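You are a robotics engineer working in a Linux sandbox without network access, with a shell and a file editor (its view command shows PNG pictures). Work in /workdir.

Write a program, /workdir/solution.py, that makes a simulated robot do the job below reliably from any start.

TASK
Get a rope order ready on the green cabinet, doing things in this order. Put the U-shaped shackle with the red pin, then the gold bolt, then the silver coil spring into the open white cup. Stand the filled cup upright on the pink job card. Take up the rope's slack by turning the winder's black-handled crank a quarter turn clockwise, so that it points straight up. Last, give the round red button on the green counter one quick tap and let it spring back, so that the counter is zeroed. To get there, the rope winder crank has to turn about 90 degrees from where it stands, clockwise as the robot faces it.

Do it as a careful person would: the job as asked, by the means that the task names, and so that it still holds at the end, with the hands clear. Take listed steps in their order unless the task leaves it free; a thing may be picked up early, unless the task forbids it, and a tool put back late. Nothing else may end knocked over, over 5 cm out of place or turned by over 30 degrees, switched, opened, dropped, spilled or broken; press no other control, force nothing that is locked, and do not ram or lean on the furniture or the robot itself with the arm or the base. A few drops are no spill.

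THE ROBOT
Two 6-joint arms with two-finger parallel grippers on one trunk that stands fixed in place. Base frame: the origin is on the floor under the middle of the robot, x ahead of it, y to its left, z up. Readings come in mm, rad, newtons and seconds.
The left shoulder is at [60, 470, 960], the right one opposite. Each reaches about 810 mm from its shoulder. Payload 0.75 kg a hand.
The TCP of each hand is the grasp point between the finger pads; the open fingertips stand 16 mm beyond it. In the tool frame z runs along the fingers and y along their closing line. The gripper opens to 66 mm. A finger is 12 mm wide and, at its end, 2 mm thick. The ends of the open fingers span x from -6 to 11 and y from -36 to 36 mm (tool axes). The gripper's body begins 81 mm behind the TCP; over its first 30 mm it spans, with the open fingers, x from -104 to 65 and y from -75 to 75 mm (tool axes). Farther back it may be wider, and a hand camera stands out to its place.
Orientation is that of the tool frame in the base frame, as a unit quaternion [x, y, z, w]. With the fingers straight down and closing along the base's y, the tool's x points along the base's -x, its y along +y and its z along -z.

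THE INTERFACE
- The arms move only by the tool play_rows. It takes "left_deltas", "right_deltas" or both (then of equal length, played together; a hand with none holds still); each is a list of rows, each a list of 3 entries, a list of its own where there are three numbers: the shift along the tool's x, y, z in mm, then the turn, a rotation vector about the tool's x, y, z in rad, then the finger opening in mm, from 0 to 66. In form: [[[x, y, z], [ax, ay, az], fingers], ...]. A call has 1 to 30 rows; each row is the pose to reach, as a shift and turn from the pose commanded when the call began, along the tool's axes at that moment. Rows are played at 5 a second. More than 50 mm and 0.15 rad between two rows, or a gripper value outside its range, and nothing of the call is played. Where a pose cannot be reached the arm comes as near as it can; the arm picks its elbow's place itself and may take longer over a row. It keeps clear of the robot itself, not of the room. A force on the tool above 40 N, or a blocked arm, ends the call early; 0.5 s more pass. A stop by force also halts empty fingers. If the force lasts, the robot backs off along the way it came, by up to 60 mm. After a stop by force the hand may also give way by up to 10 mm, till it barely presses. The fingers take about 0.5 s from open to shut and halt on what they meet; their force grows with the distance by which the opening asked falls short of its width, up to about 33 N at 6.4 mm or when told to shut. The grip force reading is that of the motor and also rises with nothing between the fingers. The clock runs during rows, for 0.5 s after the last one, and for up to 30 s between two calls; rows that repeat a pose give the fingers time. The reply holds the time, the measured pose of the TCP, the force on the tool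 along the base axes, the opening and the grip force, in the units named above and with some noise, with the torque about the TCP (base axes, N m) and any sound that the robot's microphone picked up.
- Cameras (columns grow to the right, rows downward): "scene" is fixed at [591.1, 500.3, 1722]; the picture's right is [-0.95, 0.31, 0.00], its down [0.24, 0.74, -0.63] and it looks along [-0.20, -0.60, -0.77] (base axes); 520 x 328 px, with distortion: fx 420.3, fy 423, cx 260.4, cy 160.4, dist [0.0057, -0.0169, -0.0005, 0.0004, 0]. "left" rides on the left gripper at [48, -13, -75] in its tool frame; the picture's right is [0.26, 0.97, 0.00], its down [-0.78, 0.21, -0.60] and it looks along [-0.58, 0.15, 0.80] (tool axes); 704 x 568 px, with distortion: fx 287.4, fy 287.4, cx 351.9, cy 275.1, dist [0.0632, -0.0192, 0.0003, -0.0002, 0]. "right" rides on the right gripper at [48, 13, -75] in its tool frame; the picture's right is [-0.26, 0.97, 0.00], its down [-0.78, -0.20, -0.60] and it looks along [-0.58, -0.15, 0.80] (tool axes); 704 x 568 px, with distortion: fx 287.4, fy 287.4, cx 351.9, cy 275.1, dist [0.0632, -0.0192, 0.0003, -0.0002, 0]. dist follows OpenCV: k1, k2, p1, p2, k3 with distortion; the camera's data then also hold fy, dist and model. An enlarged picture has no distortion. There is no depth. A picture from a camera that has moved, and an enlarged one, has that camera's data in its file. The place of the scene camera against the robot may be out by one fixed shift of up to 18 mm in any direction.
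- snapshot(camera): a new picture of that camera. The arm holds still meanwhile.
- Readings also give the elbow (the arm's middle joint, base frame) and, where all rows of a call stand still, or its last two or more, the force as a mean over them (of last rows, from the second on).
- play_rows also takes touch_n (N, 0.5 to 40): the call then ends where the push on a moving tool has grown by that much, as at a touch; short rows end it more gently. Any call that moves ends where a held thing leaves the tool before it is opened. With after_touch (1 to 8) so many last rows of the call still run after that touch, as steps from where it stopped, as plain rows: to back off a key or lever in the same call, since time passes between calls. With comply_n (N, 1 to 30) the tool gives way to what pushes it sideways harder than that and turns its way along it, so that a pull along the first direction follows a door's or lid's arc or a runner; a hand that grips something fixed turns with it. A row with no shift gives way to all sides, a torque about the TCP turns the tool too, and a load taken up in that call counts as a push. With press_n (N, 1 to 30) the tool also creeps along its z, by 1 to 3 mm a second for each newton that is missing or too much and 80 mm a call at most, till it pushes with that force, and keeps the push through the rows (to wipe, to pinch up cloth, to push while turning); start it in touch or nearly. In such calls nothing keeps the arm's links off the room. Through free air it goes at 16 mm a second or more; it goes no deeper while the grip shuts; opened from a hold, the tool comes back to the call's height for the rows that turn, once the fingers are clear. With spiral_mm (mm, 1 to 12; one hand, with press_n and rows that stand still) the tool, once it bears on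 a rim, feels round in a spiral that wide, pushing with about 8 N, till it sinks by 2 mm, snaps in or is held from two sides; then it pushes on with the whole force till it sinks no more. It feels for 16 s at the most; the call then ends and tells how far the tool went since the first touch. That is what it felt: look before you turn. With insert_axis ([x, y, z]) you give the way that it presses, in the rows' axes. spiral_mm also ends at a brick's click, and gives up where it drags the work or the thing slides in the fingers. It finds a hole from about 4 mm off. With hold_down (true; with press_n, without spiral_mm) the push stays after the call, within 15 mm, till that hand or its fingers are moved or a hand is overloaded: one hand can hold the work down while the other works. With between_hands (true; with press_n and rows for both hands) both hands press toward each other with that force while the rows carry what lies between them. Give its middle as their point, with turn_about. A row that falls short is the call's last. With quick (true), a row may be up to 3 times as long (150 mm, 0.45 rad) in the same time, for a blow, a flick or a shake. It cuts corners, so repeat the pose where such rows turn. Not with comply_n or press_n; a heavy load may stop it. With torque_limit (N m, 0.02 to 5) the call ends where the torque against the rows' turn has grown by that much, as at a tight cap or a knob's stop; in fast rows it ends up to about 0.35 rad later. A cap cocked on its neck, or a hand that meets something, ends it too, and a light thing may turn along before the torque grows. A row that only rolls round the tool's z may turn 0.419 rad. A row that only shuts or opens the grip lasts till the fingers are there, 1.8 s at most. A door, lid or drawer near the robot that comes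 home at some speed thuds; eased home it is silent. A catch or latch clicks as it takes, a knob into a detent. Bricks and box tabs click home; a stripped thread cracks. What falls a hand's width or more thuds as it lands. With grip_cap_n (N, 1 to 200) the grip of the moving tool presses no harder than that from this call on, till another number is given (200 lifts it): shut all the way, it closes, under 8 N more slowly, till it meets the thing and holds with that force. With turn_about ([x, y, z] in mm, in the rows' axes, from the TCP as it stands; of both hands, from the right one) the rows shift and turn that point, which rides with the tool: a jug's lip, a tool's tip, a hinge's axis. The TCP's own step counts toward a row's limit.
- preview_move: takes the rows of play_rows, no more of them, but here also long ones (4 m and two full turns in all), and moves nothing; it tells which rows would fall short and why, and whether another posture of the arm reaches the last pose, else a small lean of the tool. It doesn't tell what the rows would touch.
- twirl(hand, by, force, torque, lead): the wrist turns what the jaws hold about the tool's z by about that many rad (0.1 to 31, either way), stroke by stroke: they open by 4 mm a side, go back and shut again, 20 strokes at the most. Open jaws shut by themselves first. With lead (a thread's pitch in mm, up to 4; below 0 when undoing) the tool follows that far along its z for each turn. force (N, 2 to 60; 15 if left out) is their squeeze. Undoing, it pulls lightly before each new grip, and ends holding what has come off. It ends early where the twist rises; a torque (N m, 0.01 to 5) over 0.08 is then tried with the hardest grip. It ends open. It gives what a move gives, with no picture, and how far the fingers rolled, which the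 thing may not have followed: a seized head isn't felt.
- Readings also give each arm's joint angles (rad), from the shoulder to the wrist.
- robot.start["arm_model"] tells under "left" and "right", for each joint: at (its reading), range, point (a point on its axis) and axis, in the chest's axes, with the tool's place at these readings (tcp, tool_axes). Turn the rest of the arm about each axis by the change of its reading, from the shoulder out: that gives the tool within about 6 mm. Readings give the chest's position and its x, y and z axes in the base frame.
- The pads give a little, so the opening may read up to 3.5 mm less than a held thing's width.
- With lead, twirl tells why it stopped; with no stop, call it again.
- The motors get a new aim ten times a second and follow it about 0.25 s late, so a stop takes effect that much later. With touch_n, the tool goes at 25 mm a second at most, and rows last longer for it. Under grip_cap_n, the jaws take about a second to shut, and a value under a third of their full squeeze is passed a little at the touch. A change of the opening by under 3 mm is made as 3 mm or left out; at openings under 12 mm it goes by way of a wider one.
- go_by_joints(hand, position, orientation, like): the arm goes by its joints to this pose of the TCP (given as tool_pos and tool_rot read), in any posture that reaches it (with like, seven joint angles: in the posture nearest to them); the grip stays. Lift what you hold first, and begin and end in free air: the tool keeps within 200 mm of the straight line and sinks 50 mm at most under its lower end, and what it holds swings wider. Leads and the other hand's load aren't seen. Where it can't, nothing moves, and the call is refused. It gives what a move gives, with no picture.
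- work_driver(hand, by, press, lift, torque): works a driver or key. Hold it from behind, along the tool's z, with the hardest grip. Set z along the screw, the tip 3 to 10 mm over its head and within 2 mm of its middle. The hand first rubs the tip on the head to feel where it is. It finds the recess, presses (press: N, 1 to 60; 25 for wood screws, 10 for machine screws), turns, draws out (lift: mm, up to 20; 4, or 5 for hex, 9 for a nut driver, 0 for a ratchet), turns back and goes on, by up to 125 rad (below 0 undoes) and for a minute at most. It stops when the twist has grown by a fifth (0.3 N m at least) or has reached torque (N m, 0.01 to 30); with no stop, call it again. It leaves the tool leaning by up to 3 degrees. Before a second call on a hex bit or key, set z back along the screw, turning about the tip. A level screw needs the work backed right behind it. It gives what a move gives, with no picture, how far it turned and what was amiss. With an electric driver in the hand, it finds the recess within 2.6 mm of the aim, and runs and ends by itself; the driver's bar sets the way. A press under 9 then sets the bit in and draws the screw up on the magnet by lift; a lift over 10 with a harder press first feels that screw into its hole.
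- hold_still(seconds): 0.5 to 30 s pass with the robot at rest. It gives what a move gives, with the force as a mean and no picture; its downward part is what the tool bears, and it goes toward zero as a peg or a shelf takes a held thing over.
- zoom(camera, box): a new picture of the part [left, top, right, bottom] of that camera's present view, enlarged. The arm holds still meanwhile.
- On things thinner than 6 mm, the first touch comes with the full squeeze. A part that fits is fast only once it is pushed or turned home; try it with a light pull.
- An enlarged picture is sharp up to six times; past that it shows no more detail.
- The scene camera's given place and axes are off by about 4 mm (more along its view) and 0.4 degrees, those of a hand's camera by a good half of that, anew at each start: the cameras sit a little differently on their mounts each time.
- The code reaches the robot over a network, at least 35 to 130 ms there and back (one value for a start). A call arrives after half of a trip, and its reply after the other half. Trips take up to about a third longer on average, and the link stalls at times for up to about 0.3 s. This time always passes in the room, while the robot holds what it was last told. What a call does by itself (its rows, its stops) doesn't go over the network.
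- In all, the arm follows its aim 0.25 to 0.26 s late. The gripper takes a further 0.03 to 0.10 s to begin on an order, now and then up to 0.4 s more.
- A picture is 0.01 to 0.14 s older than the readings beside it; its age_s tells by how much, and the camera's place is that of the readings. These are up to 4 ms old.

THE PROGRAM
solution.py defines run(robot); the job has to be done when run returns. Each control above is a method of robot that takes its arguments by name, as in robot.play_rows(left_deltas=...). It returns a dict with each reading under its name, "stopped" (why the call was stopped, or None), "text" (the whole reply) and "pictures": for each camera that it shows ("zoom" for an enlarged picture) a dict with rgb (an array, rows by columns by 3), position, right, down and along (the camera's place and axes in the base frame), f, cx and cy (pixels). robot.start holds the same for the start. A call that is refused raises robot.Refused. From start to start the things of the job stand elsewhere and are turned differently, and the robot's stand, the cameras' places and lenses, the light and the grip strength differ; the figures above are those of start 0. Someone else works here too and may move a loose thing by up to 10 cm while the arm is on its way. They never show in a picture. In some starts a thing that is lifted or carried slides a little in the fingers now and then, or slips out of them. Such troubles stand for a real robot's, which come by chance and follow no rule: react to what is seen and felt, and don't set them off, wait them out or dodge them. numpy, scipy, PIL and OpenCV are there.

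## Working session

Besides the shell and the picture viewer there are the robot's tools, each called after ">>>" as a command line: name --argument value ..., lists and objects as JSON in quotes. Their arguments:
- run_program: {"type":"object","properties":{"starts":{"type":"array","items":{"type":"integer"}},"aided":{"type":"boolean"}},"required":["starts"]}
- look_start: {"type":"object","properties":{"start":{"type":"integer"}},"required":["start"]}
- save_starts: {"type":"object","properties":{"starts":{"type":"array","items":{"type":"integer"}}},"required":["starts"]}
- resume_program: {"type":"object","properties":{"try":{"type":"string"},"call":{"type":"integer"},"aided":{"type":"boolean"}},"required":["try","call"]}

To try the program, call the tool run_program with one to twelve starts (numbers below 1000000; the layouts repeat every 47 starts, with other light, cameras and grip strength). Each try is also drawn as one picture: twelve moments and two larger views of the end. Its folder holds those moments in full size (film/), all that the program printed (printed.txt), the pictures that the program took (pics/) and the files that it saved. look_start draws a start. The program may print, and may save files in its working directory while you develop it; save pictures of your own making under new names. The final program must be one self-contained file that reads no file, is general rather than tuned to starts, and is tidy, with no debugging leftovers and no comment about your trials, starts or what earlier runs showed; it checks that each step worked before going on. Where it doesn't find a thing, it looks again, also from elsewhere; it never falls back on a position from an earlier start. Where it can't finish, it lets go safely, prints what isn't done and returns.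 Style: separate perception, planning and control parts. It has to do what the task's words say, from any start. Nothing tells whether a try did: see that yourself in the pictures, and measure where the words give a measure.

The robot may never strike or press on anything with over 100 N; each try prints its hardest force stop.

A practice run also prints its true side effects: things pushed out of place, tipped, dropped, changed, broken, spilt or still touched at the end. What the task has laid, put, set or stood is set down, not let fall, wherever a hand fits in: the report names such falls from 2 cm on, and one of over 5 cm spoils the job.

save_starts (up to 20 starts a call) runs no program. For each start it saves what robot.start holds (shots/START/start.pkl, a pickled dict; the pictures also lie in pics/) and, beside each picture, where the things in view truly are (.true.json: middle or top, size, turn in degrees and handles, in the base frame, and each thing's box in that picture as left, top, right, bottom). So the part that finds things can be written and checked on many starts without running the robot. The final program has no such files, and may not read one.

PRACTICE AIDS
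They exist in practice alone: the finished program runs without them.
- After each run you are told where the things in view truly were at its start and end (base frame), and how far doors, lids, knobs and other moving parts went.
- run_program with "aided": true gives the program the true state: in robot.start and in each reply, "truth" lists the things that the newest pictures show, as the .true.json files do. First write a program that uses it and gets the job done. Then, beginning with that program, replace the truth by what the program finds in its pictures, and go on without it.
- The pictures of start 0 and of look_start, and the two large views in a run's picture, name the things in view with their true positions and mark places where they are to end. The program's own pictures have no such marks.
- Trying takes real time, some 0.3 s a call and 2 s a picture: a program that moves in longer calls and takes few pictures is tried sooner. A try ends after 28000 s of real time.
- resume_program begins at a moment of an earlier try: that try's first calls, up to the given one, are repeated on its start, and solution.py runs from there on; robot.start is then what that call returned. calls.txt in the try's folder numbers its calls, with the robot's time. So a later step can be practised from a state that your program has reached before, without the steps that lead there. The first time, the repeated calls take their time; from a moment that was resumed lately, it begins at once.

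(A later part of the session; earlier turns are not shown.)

```bash
cd /workdir; cat src/30_plan* src/35_moves*
```

```text
# ======================================================================================
# Planning
# ======================================================================================
DOWN = np.diag([-1.0, 1.0, -1.0])
NO_LOAD = np.zeros((0, 4))
# Balls (x, y, z, radius) round the gripper's body in the tool frame, with some room to spare.
BODY = np.array([(0, y, -90, 28) for y in range(-60, 61, 20)]
                + [(-88, 0, -117, 38), (-52, 0, -117, 38), (52, 0, -84, 28), (25, 0, -100, 30)]
                + [(0, 0, z, 44) for z in (-130, -165, -200)], float)


def tool_axes(yaw, pitch=0.0, roll=0.0, spin=0.0):
    """Fingers down, leaning by pitch toward yaw and by roll to its left, and spun about their own axis."""
    return about(2, yaw) @ about(0, roll) @ about(1, -np.asarray(pitch)) @ about(2, spin) @ DOWN


def finger_outlines(opening, places):
    """The corners (n, 4, 3) of both fingers' cross-sections at these places along the tool's z."""
    sections = np.stack([np.interp(places, FINGER[::-1, 0], column) for column in FINGER[::-1].T], 1)
    return np.array([finger_corners(section, side, opening) for section in sections for side in (1, -1)])


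def as_balls(points):
    return np.pad(points.reshape(-1, 3), ((0, 0), (0, 1)))


def finger_points(opening):
    """Points all over both fingers, as balls of no size."""
    corners = finger_outlines(opening, (16, 11, 5, -3, -12, -22, -34, -48, -64))
    return as_balls(np.hstack([corners, (corners[:, :2] + corners[:, 2:]) / 2]))


def finger_edges(opening):
    """Points close together along the outer edges of both fingers, as balls of no size."""
    return as_balls(finger_outlines(opening, np.arange(16, -66, -2))[:, 1::2])


class Planner:
    """Reach and clearance of one arm among the given solids. A load is a set of balls in the tool frame."""

    def __init__(self, calibration, solids, load=NO_LOAD):
        self.calibration, self.solids, self.load = calibration, solids, load
        kin = calibration.kin
        self.shoulder = calibration.shoulder()
        self.low = np.maximum(kin.low + 0.12, [-1.9, -1.2, 0.5, -2.2, 0.25, -2.9])
        self.high = np.minimum(kin.high - 0.10, [1.9, 1.2, 2.75, 2.2, 2.2, 2.9])

    def joints(self, pos, rot):
        return self.calibration.joints(pos, rot)

    def bearing(self, point):
        offset = point - self.shoulder
        return np.arctan2(offset[1], offset[0])

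    def in_reach(self, q):
        return ((q > self.low) & (q < self.high)).all(-1)

    def strain(self, q):
        """A cost that grows near the ends of the joints, the straight elbow and the straight wrist."""
        near = np.maximum(1 - np.minimum(q - self.low, self.high - q) / [0.3, 0.2, 0.3, 0.9, 0.4, 0.4], 0)
        return (near ** 2).sum(-1) + (np.maximum(1.15 - q[..., 2], 0) / 0.35) ** 2

    def clearance(self, q, opening, on_top=False):
        """Least distance to anything for joint angles (n, 6); on_top lets fingers and load touch the top."""
        elbow, wrist, pos, rot = self.calibration.links(q)
        points = finger_points(opening)
        balls = np.vstack([points, self.load, BODY])
        arm = [wrist + share * (elbow - wrist) for share in np.linspace(0.15, 1, 7)]
        centres = np.concatenate([np.einsum('nij,kj->nki', rot, balls[:, :3]) + pos[:, None], np.stack(arm, 1)], 1)
        radii = np.r_[balls[:, 3], np.full(len(arm), 48.0)]
        gaps = CABINET.distance(centres) - radii
        if on_top:
            gaps[:, :len(points) + len(self.load)] = np.inf
        for solid in self.solids:
            gaps = np.minimum(gaps, solid.distance(centres) - radii)
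        return gaps.min(1)

    def choose(self, stages, cost, opening, wanted, least, on_top=False):
        """Index of the best of n candidates, each with joint angles for some stages (stages, n, 6).

        Clearance under `wanted` costs extra and under `least` rules a candidate out. Gives (None, inf) for none.
        """
        cost = np.where(self.in_reach(stages).all(0), cost + self.strain(stages).max(0), np.inf)
        order = np.argsort(cost)[:np.isfinite(cost).sum()]
        best = (None, np.inf)
        for batch in np.array_split(order, len(order) // 40 + 1):
            if not len(batch) or cost[batch[0]] >= best[1]:
                break
            gap = np.min([self.clearance(q[batch], opening, on_top) for q in stages], 0)
            total = np.where(gap >= least, cost[batch] + 3 * np.maximum(1 - gap / wanted, 0) ** 2, np.inf)
            if total.min() < best[1]:
                best = (batch[total.argmin()], total.min())
        return best

    def sweep(self, *corners):
        """Joint angles in small steps along straight joint-space lines."""
        path = [corners[0][None]]
        for a, b in zip(corners, corners[1:]):
            steps = int(np.abs((b - a) * [3, 3, 2, 1, 1, 1]).max() / 0.08) + 1
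            path.append(np.linspace(a, b, steps + 1)[1:])
        return np.vstack(path)

    def route(self, start, goal, opening):
        """The shortest clear way between two postures, lifting and drawing back as needed, or None."""
        def escapes(q):
            pos, rot = self.calibration.tool(q)
            back = -heading(self.bearing(pos))
            shifts = np.array([up * Z + out * back for up in (0, 30, 70, 130, 200) for out in (0, 60, 130, 220)])
            postures = self.joints(pos + shifts, rot)
            return [q] + list(postures[1:][self.in_reach(postures[1:])])

        def length(corners):
            return norm(np.diff(self.calibration.tool(np.array(corners))[0], axis=0) * [1, 1, 1.5]).sum()

        ends = self.clearance(np.array([start, goal]), opening)
        ways = sorted(([start, a, b, goal] for a in escapes(start) for b in escapes(goal)), key=length)
        for margin in (25, 12, 4):
            for corners in ways[:150]:
                path = self.sweep(*corners)
                pos = self.calibration.tool(path)[0]
                needed = np.minimum(np.minimum(ends[0] + 0.2 * norm(pos - pos[0]), ends[1] + 0.2 * norm(pos - pos[-1]))
                                    - 3, margin)
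                if (self.clearance(path, opening) >= needed).all():
                    return path
        return None

    def look_at(self, target, distance, now, opening, pitch=0.15, side=0.0):
        """A posture that points the fingers at a target from about this far, or None."""
        yaw, lean, spin, far = grid(self.bearing(target) + np.radians(np.arange(-60, 61, 15)),
                                    np.radians(np.arange(-8, 75, 8)), np.radians([-30, 0, 30]),
                                    distance * np.array([0.85, 1, 1.25, 1.6, 2.1])).T
        rot = tool_axes(yaw, lean, spin=spin)
        q = self.joints(target - far[:, None] * rot[..., 2], rot)
        cost = (2 * (lean - pitch) ** 2 + (yaw - self.bearing(target) - side) ** 2 + spin ** 2
                + 2 * np.log(far / distance) ** 2 + 0.02 * ((q - now) ** 2).sum(1))
        index, _ = self.choose(q[None], cost, opening, 40, 22)
        return None if index is None else q[index]

    def rest_near(self, place, opening):
        """A posture with the hand drawn in and hanging as near to a place as it can, or None."""
        yaw, out, z = grid(np.radians(np.arange(-60, 81, 10)), [200, 240, 280, 330], [1110, 1150]).T
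        pos = at_height(self.shoulder, 0) + out[:, None] * heading(yaw) + z[:, None] * Z
        q = self.joints(pos, tool_axes(yaw))
        index, _ = self.choose(q[None], (norm(pos - place) / 150) ** 2, opening, 50, 25)
        return None if index is None else q[index]



@dataclass
class Hold:
    """How a part is held, and how it goes into the cup."""
    place: float                # where along the part the fingers take it,
    height: float               # and how high
    width: float
    opening: float              # of the fingers as they come
    let_go: float               # how much they open to let go
    bed: float                  # how high over the cup's floor it is let go, on the parts before it
    aside: float                # how far beside the cup's middle


HOLDS = {SHACKLE: Hold(4, 5, 46, 66, 4.5, 0, 0), BOLT: Hold(0, 8, 18, 42, 8, 8, 19),
         SPRING: Hold(0, 9, 18, 42, 8, 11, -16)}
CUP_FLOOR, CUP_RIM, CUP_BORE = TOP + 5, TOP + 60, 48.5
FILL_HOVER = 40.0
RETAKE_OPENING, RETAKE_HOVER = 31.0, 85.0
PINCH_OPENING = 24.0
CARRY = 30 * Z
CRANK_OPENING, CRANK_HOVER = 50.0, 85.0


def balls_of(thing):
    """Balls that fill a thing."""
    if thing.kind is CUP:
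        ring = heading(np.linspace(0, 2 * np.pi, 16, endpoint=False))
        rings = [np.c_[thing.pos + radius * ring + height * Z, np.full(16, 10)] for radius, height in ((42, 10), (46, 52))]
        return np.vstack(rings + [np.r_[thing.pos + 25 * Z, 25]])
    return np.vstack([np.c_[np.linspace(*thing.placed([start, end]), 9)[1:-1], np.full(7, radius)]
                      for start, end, radius in thing.kind.rods])


def angles(*degrees):
    return np.radians(degrees)


def best_of(planner, stages, cost, opening, wanted, least):
    """Index and cost of the best candidate; each stage holds one pose of every candidate."""
    q = np.stack([planner.joints(stage.pos, stage.rot) for stage in stages])
    return planner.choose(q, cost, opening, wanted, least, on_top=True)


def plan_grasp(planner, part, now):
    """A pose and an opening for taking a part off the top, and the part's balls in the hand; or None."""
    hold = HOLDS[part.kind]
    flip, skew, pitch, roll, slide, gap = grid(
        (0, np.pi), angles(0, -12, 12, -24, 24), angles(*range(-50, 51, 10)), angles(0, -10, 10, -20, 20),
        (0, -9, 9), (-1, 4.5)).T
    rot = tool_axes(part.yaw + flip + skew, pitch, roll)
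    pos = part.placed([hold.place, 0, 0]) + slide[:, None] * heading(part.yaw) - rot @ (TIP - hold.height * Z)
    cost = ((pitch / 0.55) ** 2 + (roll / 0.3) ** 2 + (skew / 0.27) ** 2 + (slide / 12) ** 2
            + 0.15 * planner.joints(pos, rot)[:, 5] ** 2 + 0.5 * (1 - rot[:, :, 0] @ now[:, 0]))
    best = (np.inf, None)
    for narrower in (0, 8):
        opening = hold.opening - narrower
        tips = np.vstack([finger_corners(FINGER[0], side, opening) for side in (1, -1)])
        poses = Pose(np.c_[pos[:, :2], TOP + gap - (rot[:, 2] @ tips.T).min(1)], rot)
        # How far the upper fingertip reaches past the part's widest place once the fingers are shut.
        bite = hold.height - gap - ((opening + hold.width) / 2 - hold.height) * np.abs(np.sin(roll))
        total = np.where(bite > 2, cost + narrower / 8 + (np.maximum(8 - bite, 0) / 2.5) ** 2, np.inf)
        index, total = best_of(planner, [poses, poses.back(25), poses.back(60)], total, opening, 8, 2)
        if total < best[0]:
            load = poses[index].local(balls_of(Thing(part.kind, part.pos, part.yaw + skew[index])))
            load[:, 1] -= load[:, 1].mean()
            best = (total, (poses[index], opening, load))
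    return best[1]


def plan_filling(planner, cup, hold, last):
    """Poses with the load just over the rim and as deep in the cup as the fingers fit, or None.

    The load comes to lie alongside the part that went in with the tool's axes `last`, if there is one.
    """
    turn, pitch, roll, ahead = grid(angles(*range(-165, 166, 15)), angles(*range(-25, 26, 5)), angles(0, -7, 7, -14, 14),
                                    (-8, -4, 0, 4, 8, 12, 16)).T
    bearing, opening = planner.bearing(cup.pos), hold.width + hold.let_go
    rot = tool_axes(bearing + turn, pitch, roll)
    middle = rot @ planner.load[:, :3].mean(0)
    pos = cup.pos + ahead[:, None] * heading(bearing) + hold.aside * rot[..., 1] - middle

    balls = np.vstack([finger_edges(opening), planner.load, BODY])
    points, radii = np.einsum('nij,kj->nki', rot, balls[:, :3]), balls[:, 3]
    bottom = points[..., 2] - radii
    out = norm((points + pos[:, None] - cup.pos)[..., :2])
    on_wall = (out + radii > CUP_BORE - 5 * (radii > 0)) & (out - radii < 60)
    pos[:, 2] = (np.where(on_wall, CUP_RIM + 2, CUP_FLOOR + hold.bed) - bottom).max(1)
    drop = pos[:, 2] + middle[:, 2] - planner.load[:, 3].mean() - CUP_FLOOR

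    inside = Pose(pos, rot)
    above = inside.shifted((CUP_RIM + 14 - pos[:, 2] - bottom.min(1))[:, None] * Z)
    cost = (pitch / 0.5) ** 2 + (roll / 0.4) ** 2 + (ahead / 25) ** 2 + 0.8 * turn ** 2 + (drop / 10) ** 2
    if last is not None:
        cost += 6 * (1 - rot[..., 1] @ last[:, 1])
    index, _ = best_of(planner, [inside, above, above.back(FILL_HOVER)], np.where(drop < 33, cost, np.inf), opening, 10, 3)
    return None if index is None else (above[index], inside[index])


def plan_retake(planner, cup, part):
    """The pose for taking a slim part that lies in the cup, or None."""
    along, flip, pitch, roll = grid((0, -8, 8, -16, 16), (0, np.pi), angles(*range(-24, 25, 6)),
                                    angles(*range(-24, 25, 3))).T
    rot = tool_axes(part.yaw + flip, pitch, roll)
    poses = Pose(part.placed(along[:, None] * X + 4 * Z) - rot @ TIP, rot)
    edges = np.einsum('nij,kj->nki', rot, finger_edges(RETAKE_OPENING)[:, :3]) + poses.back(6).pos[:, None]
    out = np.where(edges[..., 2] < CUP_RIM, norm((edges - cup.pos)[..., :2]), 0).max(1)
    cost = ((pitch / 0.5) ** 2 + (roll / 0.27) ** 2 + (along / 20) ** 2 + (np.maximum(out - CUP_BORE + 4, 0) / 3) ** 2
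            + 0.15 * planner.joints(poses.pos, rot)[:, 5] ** 2)
    cost[out > CUP_BORE + 6] = np.inf
    index, _ = best_of(planner, [poses, poses.back(RETAKE_HOVER)], cost, RETAKE_OPENING, 10, 3)
    return None if index is None else poses[index]


def plan_pinch(planner, cup, goal):
    """Poses for taking the cup by its wall and for standing it at a goal, and its balls in the hand; or None."""
    place, flip, pitch, swing = grid(angles(*range(0, 360, 10)), (1, -1), angles(-55, *range(-50, 51, 10), 55, 60, -60),
                                     angles(0, -30, 30, -60, 60)).T
    rot = tool_axes(place + flip * np.pi / 2, pitch, flip / 12)
    depth = 24 - 7 * np.abs(pitch)
    middle = cup.pos + (53.5 - depth / 24)[:, None] * heading(place) + (60 - depth / 2)[:, None] * Z
    take = Pose(middle - rot @ TIP + (depth / 2 / np.cos(pitch))[:, None] * rot[..., 2], rot)
    turn = about(2, planner.bearing(goal) - planner.bearing(cup.pos) + swing)
    stand = Pose(goal + np.einsum('nij,nj->ni', turn, take.pos - cup.pos), turn @ rot)
    spin = planner.joints(take.pos, take.rot)[:, 5]
    stages = [take, take.back(50), take.shifted(CARRY), stand, stand.back(50), stand.shifted(CARRY)]
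    cost = (pitch / 0.5) ** 2 + 0.3 * swing ** 2 + 0.2 * spin ** 2
    index, _ = best_of(planner, stages, cost, PINCH_OPENING, 15, 4)
    return None if index is None else (take[index], stand[index], take[index].local(balls_of(cup)))


def room_at(planner, places, radius):
    """How much room a round thing has at places on the top."""
    return np.min([solid.distance(places + height * Z) for solid in planner.solids for height in (3, 10, 60)], 0) - radius


def plan_spare_place(planner, card, now, shoulder):
    """A free place off the card, within easy reach of a shoulder, to which the planner's arm can take a thing."""
    places = grid(np.arange(-95, 160, 8), np.arange(-370, 100, 8), [TOP])
    room, reach = room_at(planner, places, 55), norm((places - shoulder)[:, :2])
    further = norm((places - planner.shoulder)[:, :2]) - max(norm((now - planner.shoulder)[:2]) - 30, 545)
    wants = [(reach - 545) / 30, (200 - reach) / 10, further / 15, (40 - room) / 20]
    if card:
        wants.append((67 - Box((-63.5, 63.5), (-38, 38), (-1, 1)).distance((places - card.pos) @ about(2, card.yaw))) / 6)
    return places[np.where(room > 6, (np.maximum(wants, 0) ** 2).sum(0) + norm(places - now) / 200, np.inf).argmin()]


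def plan_place_on_card(planner, card):
    """The place nearest to the card's middle where the cup has room."""
    places = card.pos + grid(*[np.arange(-18, 19, 3)] * 2, [0])
    return places[(norm(places - card.pos) + 5 * np.maximum(6 - room_at(planner, places, 55), 0)).argmin()]


def plan_crank(planner, start, end):
    """The pose for holding the crank's handle at angle `start` that can follow it to `end`, and its cost."""
    slant, lean, flip = grid(angles(0, -20, 20, -40, 40, 180, 160, 200), angles(*range(15, 91, 15)), (0, np.pi)).T
    rot = about(0, start + slant - np.pi / 2) @ tool_axes(0.0, lean, spin=flip)
    middle = PIVOT + CRANK_RADIUS * about(0, start) @ Y - 50 * X
    hold = Pose(middle - rot @ (TIP - 14 * Z), rot)
    stages = [hold.turned(about(0, share * (end - start)), PIVOT) for share in np.linspace(0, 1, 7)]
    stages += [stages[0].back(CRANK_HOVER), stages[-1].back(CRANK_HOVER)]
    q = np.stack([planner.joints(stage.pos, stage.rot) for stage in stages])
    swept = np.abs(np.diff(q[:7], axis=0)).sum(0)
    cost = 2 * np.sin(slant) ** 2 + (lean - 0.8) ** 2 + 0.1 * (swept ** 2).sum(1)
    index, cost = planner.choose(q, cost, CRANK_OPENING, 15, 5)
    return (None, cost) if index is None else (hold[index], cost)


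def plan_tap(planner):
    """The pose at which the shut fingertips just touch the button, and its cost."""
    yaw, pitch, spin = grid(angles(*range(-45, 46, 15)), angles(*range(35, 81, 9)), angles(0, -45, 45, -90, 90)).T
    rot = tool_axes(yaw, pitch, spin=spin)
    tips = rot @ np.vstack([finger_corners(FINGER[0], side, 0) for side in (1, -1)]).T
    lead = np.exp(tips[:, 0] / 2)
    pos = BUTTON - np.einsum('nik,nk->ni', tips, lead / lead.sum(1, keepdims=True))
    pos[:, 0] = BUTTON[0] - tips[:, 0].max(1)
    poses = Pose(pos, rot)
    cost = 3 * (1 - rot[:, 0, 2]) + 0.3 * spin ** 2
    index, cost = best_of(planner, [poses, poses.shifted(-40 * X)], cost, 0, 14, 6)
    return (None, cost) if index is None else (poses[index], cost)
```

```bash
cd /workdir; cat src/40_control* dev/hook.py
```

```text
# ======================================================================================
# Control
# ======================================================================================
class Trouble(Exception):
    """A step did not go as planned."""


class Arm:
    """One arm. Its joints stick, so commands lead the wanted angles by the lag that the joints show."""

    def __init__(self, robot, side):
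        self.robot, self.side = robot, side
        self.kin = Kinematics(robot.start['arm_model'][side], np.array(robot.start['chest position']))
        self.read(robot.start)
        self.calibration = Calibration(self.kin, self.q, View(robot.start['pictures'][side]))
        self.command = self.kin.forward(self.q)
        self.command_known = False
        self.opening = WIDE_OPEN
        self.way = np.ones(6, int)
        self.learnt_lag = np.zeros((2, 6))
        self.load, self.least_width = NO_LOAD, -1.0
        self.way_out = None     # at close quarters: the pose to draw back to, and the opening that frees the fingers
        self.at_rest = True

    def read(self, reply):
        self.reply = reply
        self.q = self.kin.angles(reply[self.side + '_joint angles'])
        self.width = reply[self.side + '_grip_width']

    def pose(self):
        return Pose(*self.calibration.tool(self.q))

    def solids(self):
        elbow, wrist, pos, _ = self.calibration.links(self.q)
        return [Rod(elbow, wrist, 55), Rod(wrist, pos, 90)]

    def load_corners(self):
        """Corners round each ball of what the hand carries, in the station frame."""
        corners = self.load[:, None, :3] + (self.load[:, None, 3:] + 1.5) * grid(*[(-1, 1)] * 3)
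        return list(corners @ self.pose().rot.T + self.pose().pos)

    def lag(self, q, way):
        """Reading minus command for joints that last moved back (way 0) or forward (way 1)."""
        weight = 1.44 * np.sin(q[1] + self.kin.bend) + 2.33 * np.sin(q[1] + q[2])
        usual = np.radians([[0.15, max(weight - 1.2, 0.5), 0.9, 0.2, 0.3, 0.15], [-0.1, -0.05, 0.0, -0.1, -0.25, -0.1]])
        return (usual + self.learnt_lag)[way, range(6)]

    def commands(self, path):
        """Commanded joint angles that make the readings follow a path."""
        turning_point, commands = self.q, []
        for q in path:
            step = q - turning_point
            moves = np.where(self.way == 1, (step > 0) | (step < -0.002), (step < 0) | (step > 0.002))
            self.way = np.where(moves, step > 0, self.way).astype(int)
            turning_point = np.where(moves, q, turning_point)
            commands.append(turning_point - self.lag(q, self.way))
        return np.array(commands)

    def poses(self, commands, speed):
        """Poses along commanded joint angles, one a row, at this speed in mm/s."""
        corners = np.vstack([self.kin.inverse(*self.command), commands])
        pos, rot = self.kin.forward(corners)
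        turns = norm(to_rotvec(rot[1:] @ np.swapaxes(rot[:-1], 1, 2)))
        rows = np.r_[0, np.cumsum(np.maximum(norm(np.diff(pos, axis=0)), 330 * turns) * 5 / speed + 1e-6)]
        marks = np.linspace(0, rows[-1], int(np.ceil(rows[-1])) + 1)[1:]
        return list(zip(*self.kin.forward(np.stack([np.interp(marks, rows, c) for c in corners.T], 1))))

    def play(self, poses):
        """Play commanded poses; returns why the arm stopped early, or None."""
        for first in range(0, len(poses), 30):
            part, (pos, rot) = poses[first:first + 30], self.command
            rows = [[(rot.T @ (p - pos)).tolist(), to_rotvec(rot.T @ r).tolist(), float(self.opening)] for p, r in part]
            self.read(self.robot.play_rows(**{self.side + '_deltas': rows}))
            stopped, self.command = self.reply['stopped'], part[-1]
            if stopped:
                self.command, self.command_known = self.kin.forward(self.q), False
            if self.width < self.least_width:
                raise Trouble('what was held slipped out of the fingers')
            if stopped:
                return stopped
        return None

    def take_bearings(self):
        """After a stop the commanded pose is only roughly known, so set it afresh. For free air only."""
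        if not self.command_known:
            pos, rot = self.kin.forward(self.q - self.lag(self.q, self.way))
            self.read(self.robot.go_by_joints(hand=self.side, position=pos.tolist(),
                                              orientation=Rotation.from_matrix(rot).as_quat().tolist(),
                                              like=self.reply[self.side + '_joint angles']))
            self.command_known = not self.reply['stopped']
            self.command = (pos, rot) if self.command_known else self.kin.forward(self.q)

    def follow(self, path, speed=200, free=True):
        """Move along joint angles. Moves through free air also refine the lag.

        The move is taken up again after a harmless stop: where a thing that was let go has left the fingers, or
        where, with the elbow nearly straight, friction alone reads as too much force.
        """
        start, stalls = self.q, 0
        while True:
            before, commands = self.pose().pos, self.commands(path)
            stopped = self.play(self.poses(commands, speed))
            if not stopped:
                break
            stalls += 0.25 if norm(self.pose().pos - before) > 10 else 1
            harmless = ('left the tool' in stopped and not len(self.load)) or ('force' in stopped and self.q[2] < 0.9)
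            if stalls > 2 or not harmless:
                raise Trouble(stopped)
            path = path[norm(path - self.q).argmin():]
        if free and self.command_known:
            surprise = self.q - commands[-1] - self.lag(self.q, self.way)
            moved = np.abs(self.q - start) > 0.004
            self.learnt_lag[self.way, range(6)] += 0.6 * moved * np.clip(surprise, -0.012, 0.012)

    def slide(self, pose, speed=100, free=True):
        """Move straight to a pose."""
        here = self.pose()
        turn = to_rotvec(pose.rot @ here.rot.T)
        share = np.linspace(0, 1, int(max(norm(pose.pos - here.pos) / 8, norm(turn) / 0.04)) + 2)[1:, None]
        path = self.calibration.joints(here.pos + share * (pose.pos - here.pos), from_rotvec(share * turn) @ here.rot)
        self.follow(path, speed, free)

    def settle(self, pose):
        """Correct the arm, in free air, till it has this pose."""
        for _ in range(2):
            if norm(self.pose().pos - pose.pos) > 2.5:
                self.slide(pose, 60)

    def reach(self, pose, speed, last=16):
        """Move straight onto a pose, making up on the last stretch for how far the hand has strayed."""
        midway = pose.shifted(last * unit(self.pose().pos - pose.pos))
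        self.slide(midway, 1.5 * speed, free=False)
        self.slide(pose.shifted(np.clip(midway.pos - self.pose().pos, -5, 5)), speed, free=False)

    def lower(self, pose, speed):
        """Reach for a pose with a load, which may touch down a little sooner."""
        try:
            self.reach(pose, speed)
        except Trouble:
            if 'force' not in (self.reply['stopped'] or '') or norm(self.pose().pos - pose.pos) > 22:
                raise

    def stroke(self, poses):
        """Go through a few poses without a pause, a fifth of a second for each."""
        path = np.array([self.calibration.joints(pose.pos, pose.rot) for pose in poses])
        return self.play(list(zip(*self.kin.forward(self.commands(path)))))

    def draw_back(self):
        """Leave close quarters."""
        if self.way_out:
            (pose, opening), self.way_out = self.way_out, None
            if not len(self.load) and opening > self.width + 3:
                self.grip(opening, 2)
            self.slide(pose, free=False)

    def carry(self, load=NO_LOAD, least_width=-1.0):
        """Note what the hand carries, and the width under which it is gone; without arguments, nothing."""
        self.load, self.least_width = load, least_width

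    def grip(self, opening, rows=1):
        self.opening = opening
        self.play([self.command] * rows)

    def look(self):
        """A view from the hand's camera, once the arm is at rest."""
        self.play([self.command])
        return self.calibration.level(self.robot.snapshot(camera=self.side)['pictures'][self.side], self.width)



# ---- development hook
import pickle as _pk, traceback as _tb
_LOG=[]
class _Proxy:
    def __init__(s,r): s._r=r; s.start=r.start; s.Refused=r.Refused; s.n=0
    def __getattr__(s,name):
        f=getattr(s._r,name)
        def g(**k):
            r=f(**k); s.n+=1
            _LOG.append((s.n,name,k,{a:({c:{x:y for x,y in p.items() if x!='rgb'} for c,p in b.items()} if a=='pictures' else b) for a,b in r.items()}))
            if r.get('stopped'): print('   [call %d stopped: %s]'%(s.n,r['stopped'][:150]))
            for line in r.get('text','').split('\n'):
                if line.startswith('heard') : print('   [call %d: %s]'%(s.n,line[:150]))
            return r
        return g
_run=run
_VIEWS=[]; _N=[0]
def _things(w): return {k.name:(t.pos.copy(),float(t.yaw),float(t.error),float(t.seen)) for k,t in w.things.items()}
_level=Calibration.level
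def _lv(self,picture,opening):
    v=_level(self,picture,opening); v.call=len(_LOG)-1; v.pic={x:y for x,y in picture.items() if x!='rgb'}; v.cal=self; return v
Calibration.level=_lv
_balance=View.balance
def _bl(self,*a):
    self.table=_balance(self,*a); return self.table
View.balance=_bl
_update=World.update
def _up(self,view,hidden):
    d=dict(call=view.call,pic=view.pic,pos=view.pos,rot=view.rot,doubt=view.doubt,table=view.table,valid=np.packbits(view.valid),hidden=hidden,before=_things(self),lying=[k.name for k in self.lying],crank=self.crank,station=-view.cal.state[6:9])
    r=_update(self,view,hidden); d['after']=_things(self); d['in_sight']=[k.name for k in self.in_sight]; _VIEWS.append(d); return r
World.update=_up
def run(robot):
    np.set_printoptions(precision=1,suppress=True,linewidth=170)
    _LOG.append((0,'start',{},{a:({c:{x:y for x,y in p.items() if x!='rgb'} for c,p in b.items()} if a=='pictures' else b) for a,b in robot.start.items()}))
    try: _run(_Proxy(robot))
    finally: _pk.dump(_LOG,open('log.pkl','wb')); _pk.dump(_VIEWS,open('views.pkl','wb'))
```

```bash
cd /workdir; cat src/50_task*
```

```text
# ======================================================================================
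# The job
# ======================================================================================
def required(value, complaint):
    if value is None:
        raise Trouble(complaint)
    return value


class Worker:
    """Moving about, looking, taking up and putting down, with one arm at work while the other rests."""
    # Looks as x, y, distance, pitch, turn to the side and height: over the top, into its corners, at the winder.
    SURVEY = [(-80, -300, 280, 0.1, 0), (90, -330, 280, 0.3, -0.3), (-80, -100, 260, 0.2, 0.3)]
    SEARCH = [(90, -200, 260, 0.3, 0.1), (-140, -380, 200, 0, -0.3), (-140, -220, 200, 0, 0),
              (-130, -20, 200, 0.2, 0.3), (0, -380, 200, 0.1, 0), (0, -200, 200, 0.1, 0),
              (170, -380, 220, 0.3, -0.2), (-110, 130, 260, 0.6, 0.3)]
    AT_WINDER = [(-30, 170, 230, 0.6, 0, 920), (-20, 40, 230, 0.6, 0.2, 950)]
    RESTS = {'left': np.array([-220, 340, 1130]), 'right': np.array([-220, -380, 1130])}

    def __init__(self, robot):
        self.robot, self.world = robot, World()
        self.left, self.right = Arm(robot, 'left'), Arm(robot, 'right')
        self.arm = self.right
        self.held = None        # the thing in the hand as it lay, and the pose and opening that took it
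        self.fallen = None      # the kind of thing that slipped out of the fingers, till it is taken up again

    def other(self):
        return self.left if self.arm is self.right else self.right

    def planner(self, *without):
        return Planner(self.arm.calibration, self.world.solids(*without) + self.other().solids(), self.arm.load)

    def travel(self, q, speed=200):
        """Go through free air to a posture."""
        arm = self.arm
        arm.take_bearings()
        path = None if q is None else self.planner().route(arm.q, q, arm.width)
        arm.at_rest = False
        arm.follow(required(path, f'there is no clear way for the {arm.side} arm'), speed)

    def go_to(self, pose, speed=200):
        self.travel(self.arm.calibration.joints(pose.pos, pose.rot), speed)

    def rest(self):
        if not self.arm.at_rest:
            self.travel(self.planner().rest_near(self.RESTS[self.arm.side], self.arm.width))
            self.arm.at_rest = True

    def change_to(self, arm, looks=()):
        """Go on with this arm, which gets its bearings from some looks."""
        if arm is not self.arm:
            self.rest()
            self.arm = arm
        for look in looks:
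            if self.aim(*look):
                self.look()

    def aim(self, x, y, distance, pitch=0.1, side=0.0, z=TOP):
        """Point the hand's camera at a place, past what the hand carries; False if no posture does."""
        planner, target = self.planner(), np.array([x, y, z], float)
        if self.held:
            target += 0.35 * distance * heading(planner.bearing(target))
        else:
            self.arm.opening = WIDE_OPEN
        q = planner.look_at(target, distance, self.arm.q, WIDE_OPEN, pitch, side)
        if q is not None:
            self.travel(q)
        return q is not None

    def look(self):
        view = self.arm.look()
        self.arm.calibration.anchor(view)
        self.world.update(view, self.arm.load_corners())
        return view

    def find_bearings(self):
        """Find the station, and survey the top with the right hand."""
        arms, pictures, right = (self.left, self.right), self.robot.start['pictures'], self.right.calibration
        scene = View(pictures['scene'])
        first = [arm.calibration.level(pictures[arm.side], WIDE_OPEN) for arm in arms]
        station = find_station([scene] + first)
        for arm in arms:
            arm.calibration.start_at(station)
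        self.arm, self.left.at_rest = self.left, self.left.pose().pos[1] > 250
        self.change_to(self.right)
        views = first[1:] + [self.right.look() for look in self.SURVEY if self.aim(*look)]
        right.start_at(np.zeros(3))
        for view in views:
            right.place(view)
        right.start_at(find_station([scene] + views))
        for view in views[::-1]:
            right.anchor(view)
        self.left.calibration.start_at(-right.state[6:9])
        for view in views:
            right.place(view)
            self.world.update(view, [])
        self.search(FILTER)

    def search(self, kind):
        """A thing as it lies, looked for from place to place if that is not known well; None if it is not found."""
        things = self.world.things

        def known():
            return kind in things and things[kind].error < KNOWN

        def looks():
            for look in [None] + self.SURVEY[:1] + self.SEARCH + self.SURVEY[1:]:
                if look:
                    yield look
                if kind in things and (not look or kind in self.world.in_sight):
                    yield *things[kind].pos[:2] - [25, 0], 230
                    yield *things[kind].pos[:2], 190, 0.1, 0.5

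        for look in looks():
            if known():
                break
            if self.aim(*look):
                self.look()
        return things[kind] if known() else None

    def know(self, kind):
        return required(self.search(kind), f'the {kind.name} was not found')

    def approach(self, kind, plan, distance):
        """Hover over a thing, and see that it is still there. plan(thing) gives a pose and more, as is returned."""
        def planned(thing):
            return required(plan(thing), f'the {kind.name} is out of reach')

        unseen = None
        for _ in range(5):
            thing = self.know(kind)
            self.go_to(planned(thing)[0].back(distance))
            self.look()
            now = self.world.things[kind]
            hidden_again = unseen is not None and norm(now.pos - unseen) < 10 and now.error < LOST
            if kind not in self.world.in_sight and not hidden_again:
                unseen, now.error = now.pos, max(now.error, DOUBTFUL)
            elif norm(now.pos - thing.pos) < 20 and now.error < KNOWN:
                final = planned(now)
                if not final[0].back(distance).near(self.arm.pose(), 25, 0.3):
                    self.go_to(final[0].back(distance))
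                return final
        raise Trouble(f'the {kind.name} is not seen from near by')

    def take(self, kind, pose, opening, load):
        """Reach down, close on a thing and lift it. The grip's width tells whether it is held."""
        arm, thing = self.arm, self.world.things[kind]
        least, most = (0.6, 9) if kind is CUP else (0.45 * HOLDS[kind].width, HOLDS[kind].width + 9)
        thing.error = DOUBTFUL
        arm.opening, arm.way_out = opening, (pose.back(60), opening)
        arm.slide(pose.back(50))
        arm.slide(pose.back(32))
        arm.settle(pose.back(32))
        arm.reach(pose, 50)
        arm.grip(0, 3)
        if not least < arm.width < most:
            raise Trouble(f'the fingers missed the {kind.name}')
        self.world.remove(kind)
        self.held, self.fallen, arm.way_out = (thing, pose, opening), None, None
        arm.carry(load, least)
        arm.slide(pose.shifted(CARRY) if kind is CUP else pose.back(45), 60, free=False)

    def give_up_hold(self):
        """Note that what the hand held lies about under it from now on."""
        pose = self.arm.pose()
        self.world.add(self.held[0].kind, pose.pos + pose.rot @ self.arm.load[:, :3].mean(0))
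        self.held = None
        self.arm.carry()

    def put_down(self, pose):
        """Set what the hand holds down on the top, with the tool at this pose, and draw back."""
        arm, opening = self.arm, self.held[2]
        self.go_to(pose.shifted(CARRY), 100)
        arm.way_out = (pose.shifted(CARRY), opening)
        arm.lower(pose, 30)
        self.give_up_hold()
        arm.way_out = (pose.back(60), opening)
        arm.draw_back()

    def spare_place(self, thing):
        """A free place for a thing within easy reach of the right arm."""
        return plan_spare_place(self.planner(thing.kind), self.world.things.get(CARD), thing.pos,
                                self.right.calibration.shoulder())

    def put_aside(self):
        thing, pose, _ = self.held
        planner, place = self.planner(), self.spare_place(thing)
        turn = about(2, planner.bearing(place) - planner.bearing(thing.pos))
        self.put_down(pose.turned(turn, thing.pos).shifted(place - thing.pos))

    def let_go(self):
        """After trouble, get the hand clear, and set down what it still holds."""
        if self.held and self.arm.width < self.arm.least_width:
            self.fallen = self.held[0].kind
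            self.give_up_hold()
        self.arm.draw_back()
        if self.held:
            self.put_aside()


class Job(Worker):
    """The steps of the job. Each checks its result, and can be begun again after trouble."""
    UPRIGHT = np.pi / 2

    def __init__(self, robot):
        super().__init__(robot)
        self.easy_reach = 575
        self.last_filling = None
        self.winder_arm = None
        self.tap_depth, self.clicked = 8.5, False

    def grasp(self, part):
        return plan_grasp(self.planner(part.kind), part, self.arm.pose().rot)

    def move_cup(self, goal):
        take, stand, load = self.approach(CUP, lambda cup: plan_pinch(self.planner(CUP), cup, goal), 85)
        self.take(CUP, take, PINCH_OPENING, load)
        self.put_down(stand)
        self.aim(*goal[:2], 170)
        self.look()

    def bring_cup_near(self):
        """The fingers only fit into the cup from nearly straight above, so it must not stand too far away."""
        for _ in range(2):
            self.change_to(self.right)
            cup = self.know(CUP)
            if norm((cup.pos - self.planner().shoulder)[:2]) < self.easy_reach:
                self.easy_reach = 595
                return
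            for kind in list(self.world.lying):
                if kind is not FILTER:
                    self.search(kind)
            if plan_pinch(self.planner(CUP), cup, self.spare_place(cup)) is None:
                self.change_to(self.left, self.AT_WINDER)
            self.move_cup(self.spare_place(cup))
        self.change_to(self.right)

    def bring_part_near(self, kind):
        """The left hand passes on a part that the right one cannot reach."""
        if self.grasp(self.know(kind)) is None:
            self.change_to(self.left, self.AT_WINDER)
            self.take(kind, *self.approach(kind, self.grasp, 60))
            self.put_aside()
            self.change_to(self.right)

    def see_in_cup(self, kind, view=None):
        """A part as it lies in the cup, seen in the given view or in new ones; or None."""
        def views():
            if view and CUP in self.world.in_sight:
                yield view
            for shift, side in ((0, 0), (25, 0.6)):
                if self.aim(*self.know(CUP).pos[:2] + [shift, 0], 170, -0.1, side):
                    yield self.look()

        return next(filter(None, (find_in_cup(each, kind, self.world.things[CUP]) for each in views())), None)

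    def lies_in_cup(self, kind, view=None):
        """Whether a part that left the fingers near the cup is in it; if so it is no longer sought on the top."""
        part = self.world.things.get(kind)
        if part is None or part.error < KNOWN or norm(part.pos - self.know(CUP).pos) > 90:
            return False
        if self.see_in_cup(kind, view) or (norm(part.pos - self.know(CUP).pos) < 45 and not self.search(kind)):
            self.world.remove(kind)
            return True
        return False

    def lay_anew(self, kind):
        """Take up a slim part that fell into the cup, and lay it down there."""
        arm, part = self.arm, required(self.see_in_cup(kind), f'the {kind.name} does not show in the cup')
        pose = required(plan_retake(self.planner(CUP), self.world.things[CUP], part),
                        f'the fingers do not fit beside the {kind.name}')
        self.go_to(pose.back(RETAKE_HOVER))
        arm.opening, arm.way_out = RETAKE_OPENING, (pose.back(RETAKE_HOVER), HOLDS[kind].width + 6)
        arm.slide(pose.back(55))
        arm.settle(pose.back(55))
        arm.reach(pose, 40)
        arm.grip(0, 3)
        bottom = arm.pose()
        arm.slide(bottom.back(55), 60, free=False)
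        if arm.width > HOLDS[kind].width / 2:
            arm.lower(bottom.back(2), 40)
        if arm.width <= HOLDS[kind].width / 2:
            raise Trouble(f'the fingers did not hold the {kind.name}')
        self.release_in_cup(HOLDS[kind])
        arm.draw_back()

    def put_in_cup(self, kind):
        self.change_to(self.right)
        if not self.lies_in_cup(kind):
            self.fill(kind)
        # The shackle is too wide for the fingers to get round it on the cup's floor.
        if self.fallen is kind and (kind is SHACKLE or self.attempt(lambda: self.lay_anew(kind), 3)):
            print(f'The {kind.name} is in the cup, but it fell in and was not laid down.')

    def fill(self, kind):
        arm, hold = self.right, HOLDS[kind]
        self.bring_cup_near()
        self.bring_part_near(kind)
        self.take(kind, *self.approach(kind, self.grasp, 60))
        above, inside = self.approach(CUP, lambda cup: plan_filling(self.planner(CUP), cup, hold, self.last_filling),
                                      FILL_HOVER)
        arm.slide(above)
        arm.way_out = (above, 0)
        arm.lower(inside, 50)
        self.give_up_hold()
        self.release_in_cup(hold)
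        self.last_filling = inside.rot if hold.aside else None
        arm.draw_back()
        arm.opening = WIDE_OPEN
        arm.slide(above.back(FILL_HOVER))
        if not self.lies_in_cup(kind, self.look()):
            raise Trouble(f'the {kind.name} did not get into the cup')

    def release_in_cup(self, hold):
        """Open the fingers; where the cup's wall stops them, they close again and try higher up."""
        arm, width = self.arm, self.arm.width
        for _ in range(4):
            arm.grip(width + hold.let_go, 2)
            if arm.width > arm.opening - 1.2:
                return
            arm.grip(width, 2)
            arm.slide(arm.pose().shifted(6 * Z), 40, free=False)

    def stand_cup_on_card(self):
        card = self.know(CARD)
        for tries_left in (3, 2, 1, 0):
            cup, goal = self.know(CUP), plan_place_on_card(self.planner(CUP), card)
            if norm(cup.pos - card.pos) < norm(goal - card.pos) + 14 and self.fallen is not CUP:
                return
            if not tries_left:
                raise Trouble('the cup does not stand on the card')
            self.move_cup(goal)
            card = self.card_under_cup()

    def card_under_cup(self):
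        """The card as it lies now. If it shows nowhere, the cup hides it where it was."""
        card = self.world.things[CARD]
        if CARD not in self.world.in_sight:
            card.error = max(card.error, DOUBTFUL)
        return required(self.search(CARD) or (card if card.error < LOST else None), 'the card was not found')

    def choose_winder_arm(self):
        """Choose the arm that reaches crank and button best."""
        def cost(arm):
            planner = Planner(arm.calibration, self.world.solids('crank'))
            return plan_crank(planner, self.world.crank, self.UPRIGHT)[1] + min(plan_tap(planner)[1], 5)

        self.change_to(min((self.left, self.right), key=cost), self.AT_WINDER)
        self.winder_arm = self.arm

    def see_crank(self):
        angle = crank_angle(self.look(), self.world.crank)
        if angle is not None:
            self.world.crank = angle

    def turn_crank(self):
        def plan():
            hold, _ = plan_crank(self.planner('crank'), self.world.crank, self.UPRIGHT)
            return required(hold, 'the crank is out of reach')

        if not self.winder_arm:
            self.choose_winder_arm()
        self.arm.opening = WIDE_OPEN
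        self.go_to(plan().back(CRANK_HOVER))
        self.see_crank()
        if abs(self.world.crank - self.UPRIGHT) > np.radians(5):
            hold = plan()
            if not hold.back(CRANK_HOVER).near(self.arm.pose(), 25, 0.3):
                self.go_to(hold.back(CRANK_HOVER))
            self.wind(hold)
            self.arm.grip(WIDE_OPEN)
            self.see_crank()
        if abs(self.world.crank - self.UPRIGHT) > np.radians(5):
            raise Trouble('the crank does not point up')

    def wind(self, hold):
        """Take the handle and turn it, further than planned by as much as the hand trails, till it is upright."""
        arm = self.arm
        start = commanded = self.world.crank
        arm.opening, arm.way_out = CRANK_OPENING, (hold.back(CRANK_HOVER), CRANK_OPENING)
        arm.slide(hold.back(55))
        arm.settle(hold.back(55))
        arm.slide(hold, 50)
        arm.grip(0, 3)
        if not 15 < arm.width < 30:
            raise Trouble('the fingers missed the crank')
        handle = arm.pose().local(np.array([[*crank_solids(start)[1].middle, 0]]))[0, :3] * [1, 0, 1]
        try:
            for _ in range(4):
                missing = self.UPRIGHT - self.world.crank
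                if abs(missing) < np.radians(2) or abs(commanded + missing - self.UPRIGHT) > 0.5:
                    break
                arc = [hold.turned(about(0, a - start), PIVOT) for a in np.linspace(commanded, commanded + missing, 20)]
                arm.follow(np.array([arm.calibration.joints(p.pos, p.rot) for p in arc[1:]]), 70, free=False)
                commanded += missing
                self.feel_crank(handle)
        finally:
            self.feel_crank(handle)
            arm.way_out = (hold.turned(about(0, self.world.crank - start), PIVOT).back(CRANK_HOVER), CRANK_OPENING)
        arm.slide(arm.pose(), free=False)
        arm.draw_back()

    def feel_crank(self, handle):
        """Take the crank's angle from where the hand holds its handle."""
        pose = self.arm.pose()
        _, y, z = pose.pos + pose.rot @ handle - PIVOT
        self.world.crank = np.arctan2(z, y)

    def tap_button(self):
        """Tap once. The button's click or the noughts on the counter show that it took."""
        if self.clicked:
            return
        if plan_tap(self.planner())[0] is None:
            self.change_to(self.other(), self.AT_WINDER)
        arm, touch = self.arm, required(plan_tap(self.planner())[0], 'the button is out of reach')
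        arm.opening = WIDE_OPEN
        self.go_to(touch.back(70))
        self.look()
        arm.opening, arm.way_out = 0, (touch.back(70), 0)
        arm.slide(touch.shifted(-40 * X))
        arm.slide(touch.shifted(-15 * X))
        arm.settle(touch.shifted(-15 * X))
        arm.stroke([touch.shifted(depth * X) for depth in (self.tap_depth, self.tap_depth, -12, -30)])
        self.clicked, self.tap_depth = 'click' in arm.reply['text'], min(self.tap_depth + 3.5, 16)
        arm.draw_back()
        arm.grip(WIDE_OPEN, 2)
        if counter_zeros(self.look()) < 2 and not self.clicked:
            raise Trouble('the counter is not zeroed')

    def attempt(self, step, tries):
        """Do a step, clearing the hands and beginning again after trouble. Returns the last trouble, or None."""
        last = None
        for _ in range(tries):
            try:
                self.let_go()
                return step()
            except (Trouble, self.robot.Refused) as trouble:
                print('Trouble:', trouble)
                last = trouble
        return last


def run(robot):
    job = Job(robot)
    steps = [('find the station', job.find_bearings)]
    steps += [(f'put the {kind.name} into the cup', lambda kind=kind: job.put_in_cup(kind)) for kind in HOLDS]
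    steps += [('stand the cup on the card', job.stand_cup_on_card), ('turn the crank up', job.turn_crank),
              ('tap the button', job.tap_button)]
    for number, (_, step) in enumerate(steps):
        if job.attempt(step, 6):
            print('Not done:', '; '.join(name for name, _ in steps[number:]))
            break
    if job.attempt(job.rest, 3):
        print('Not done: draw the hand back')
```

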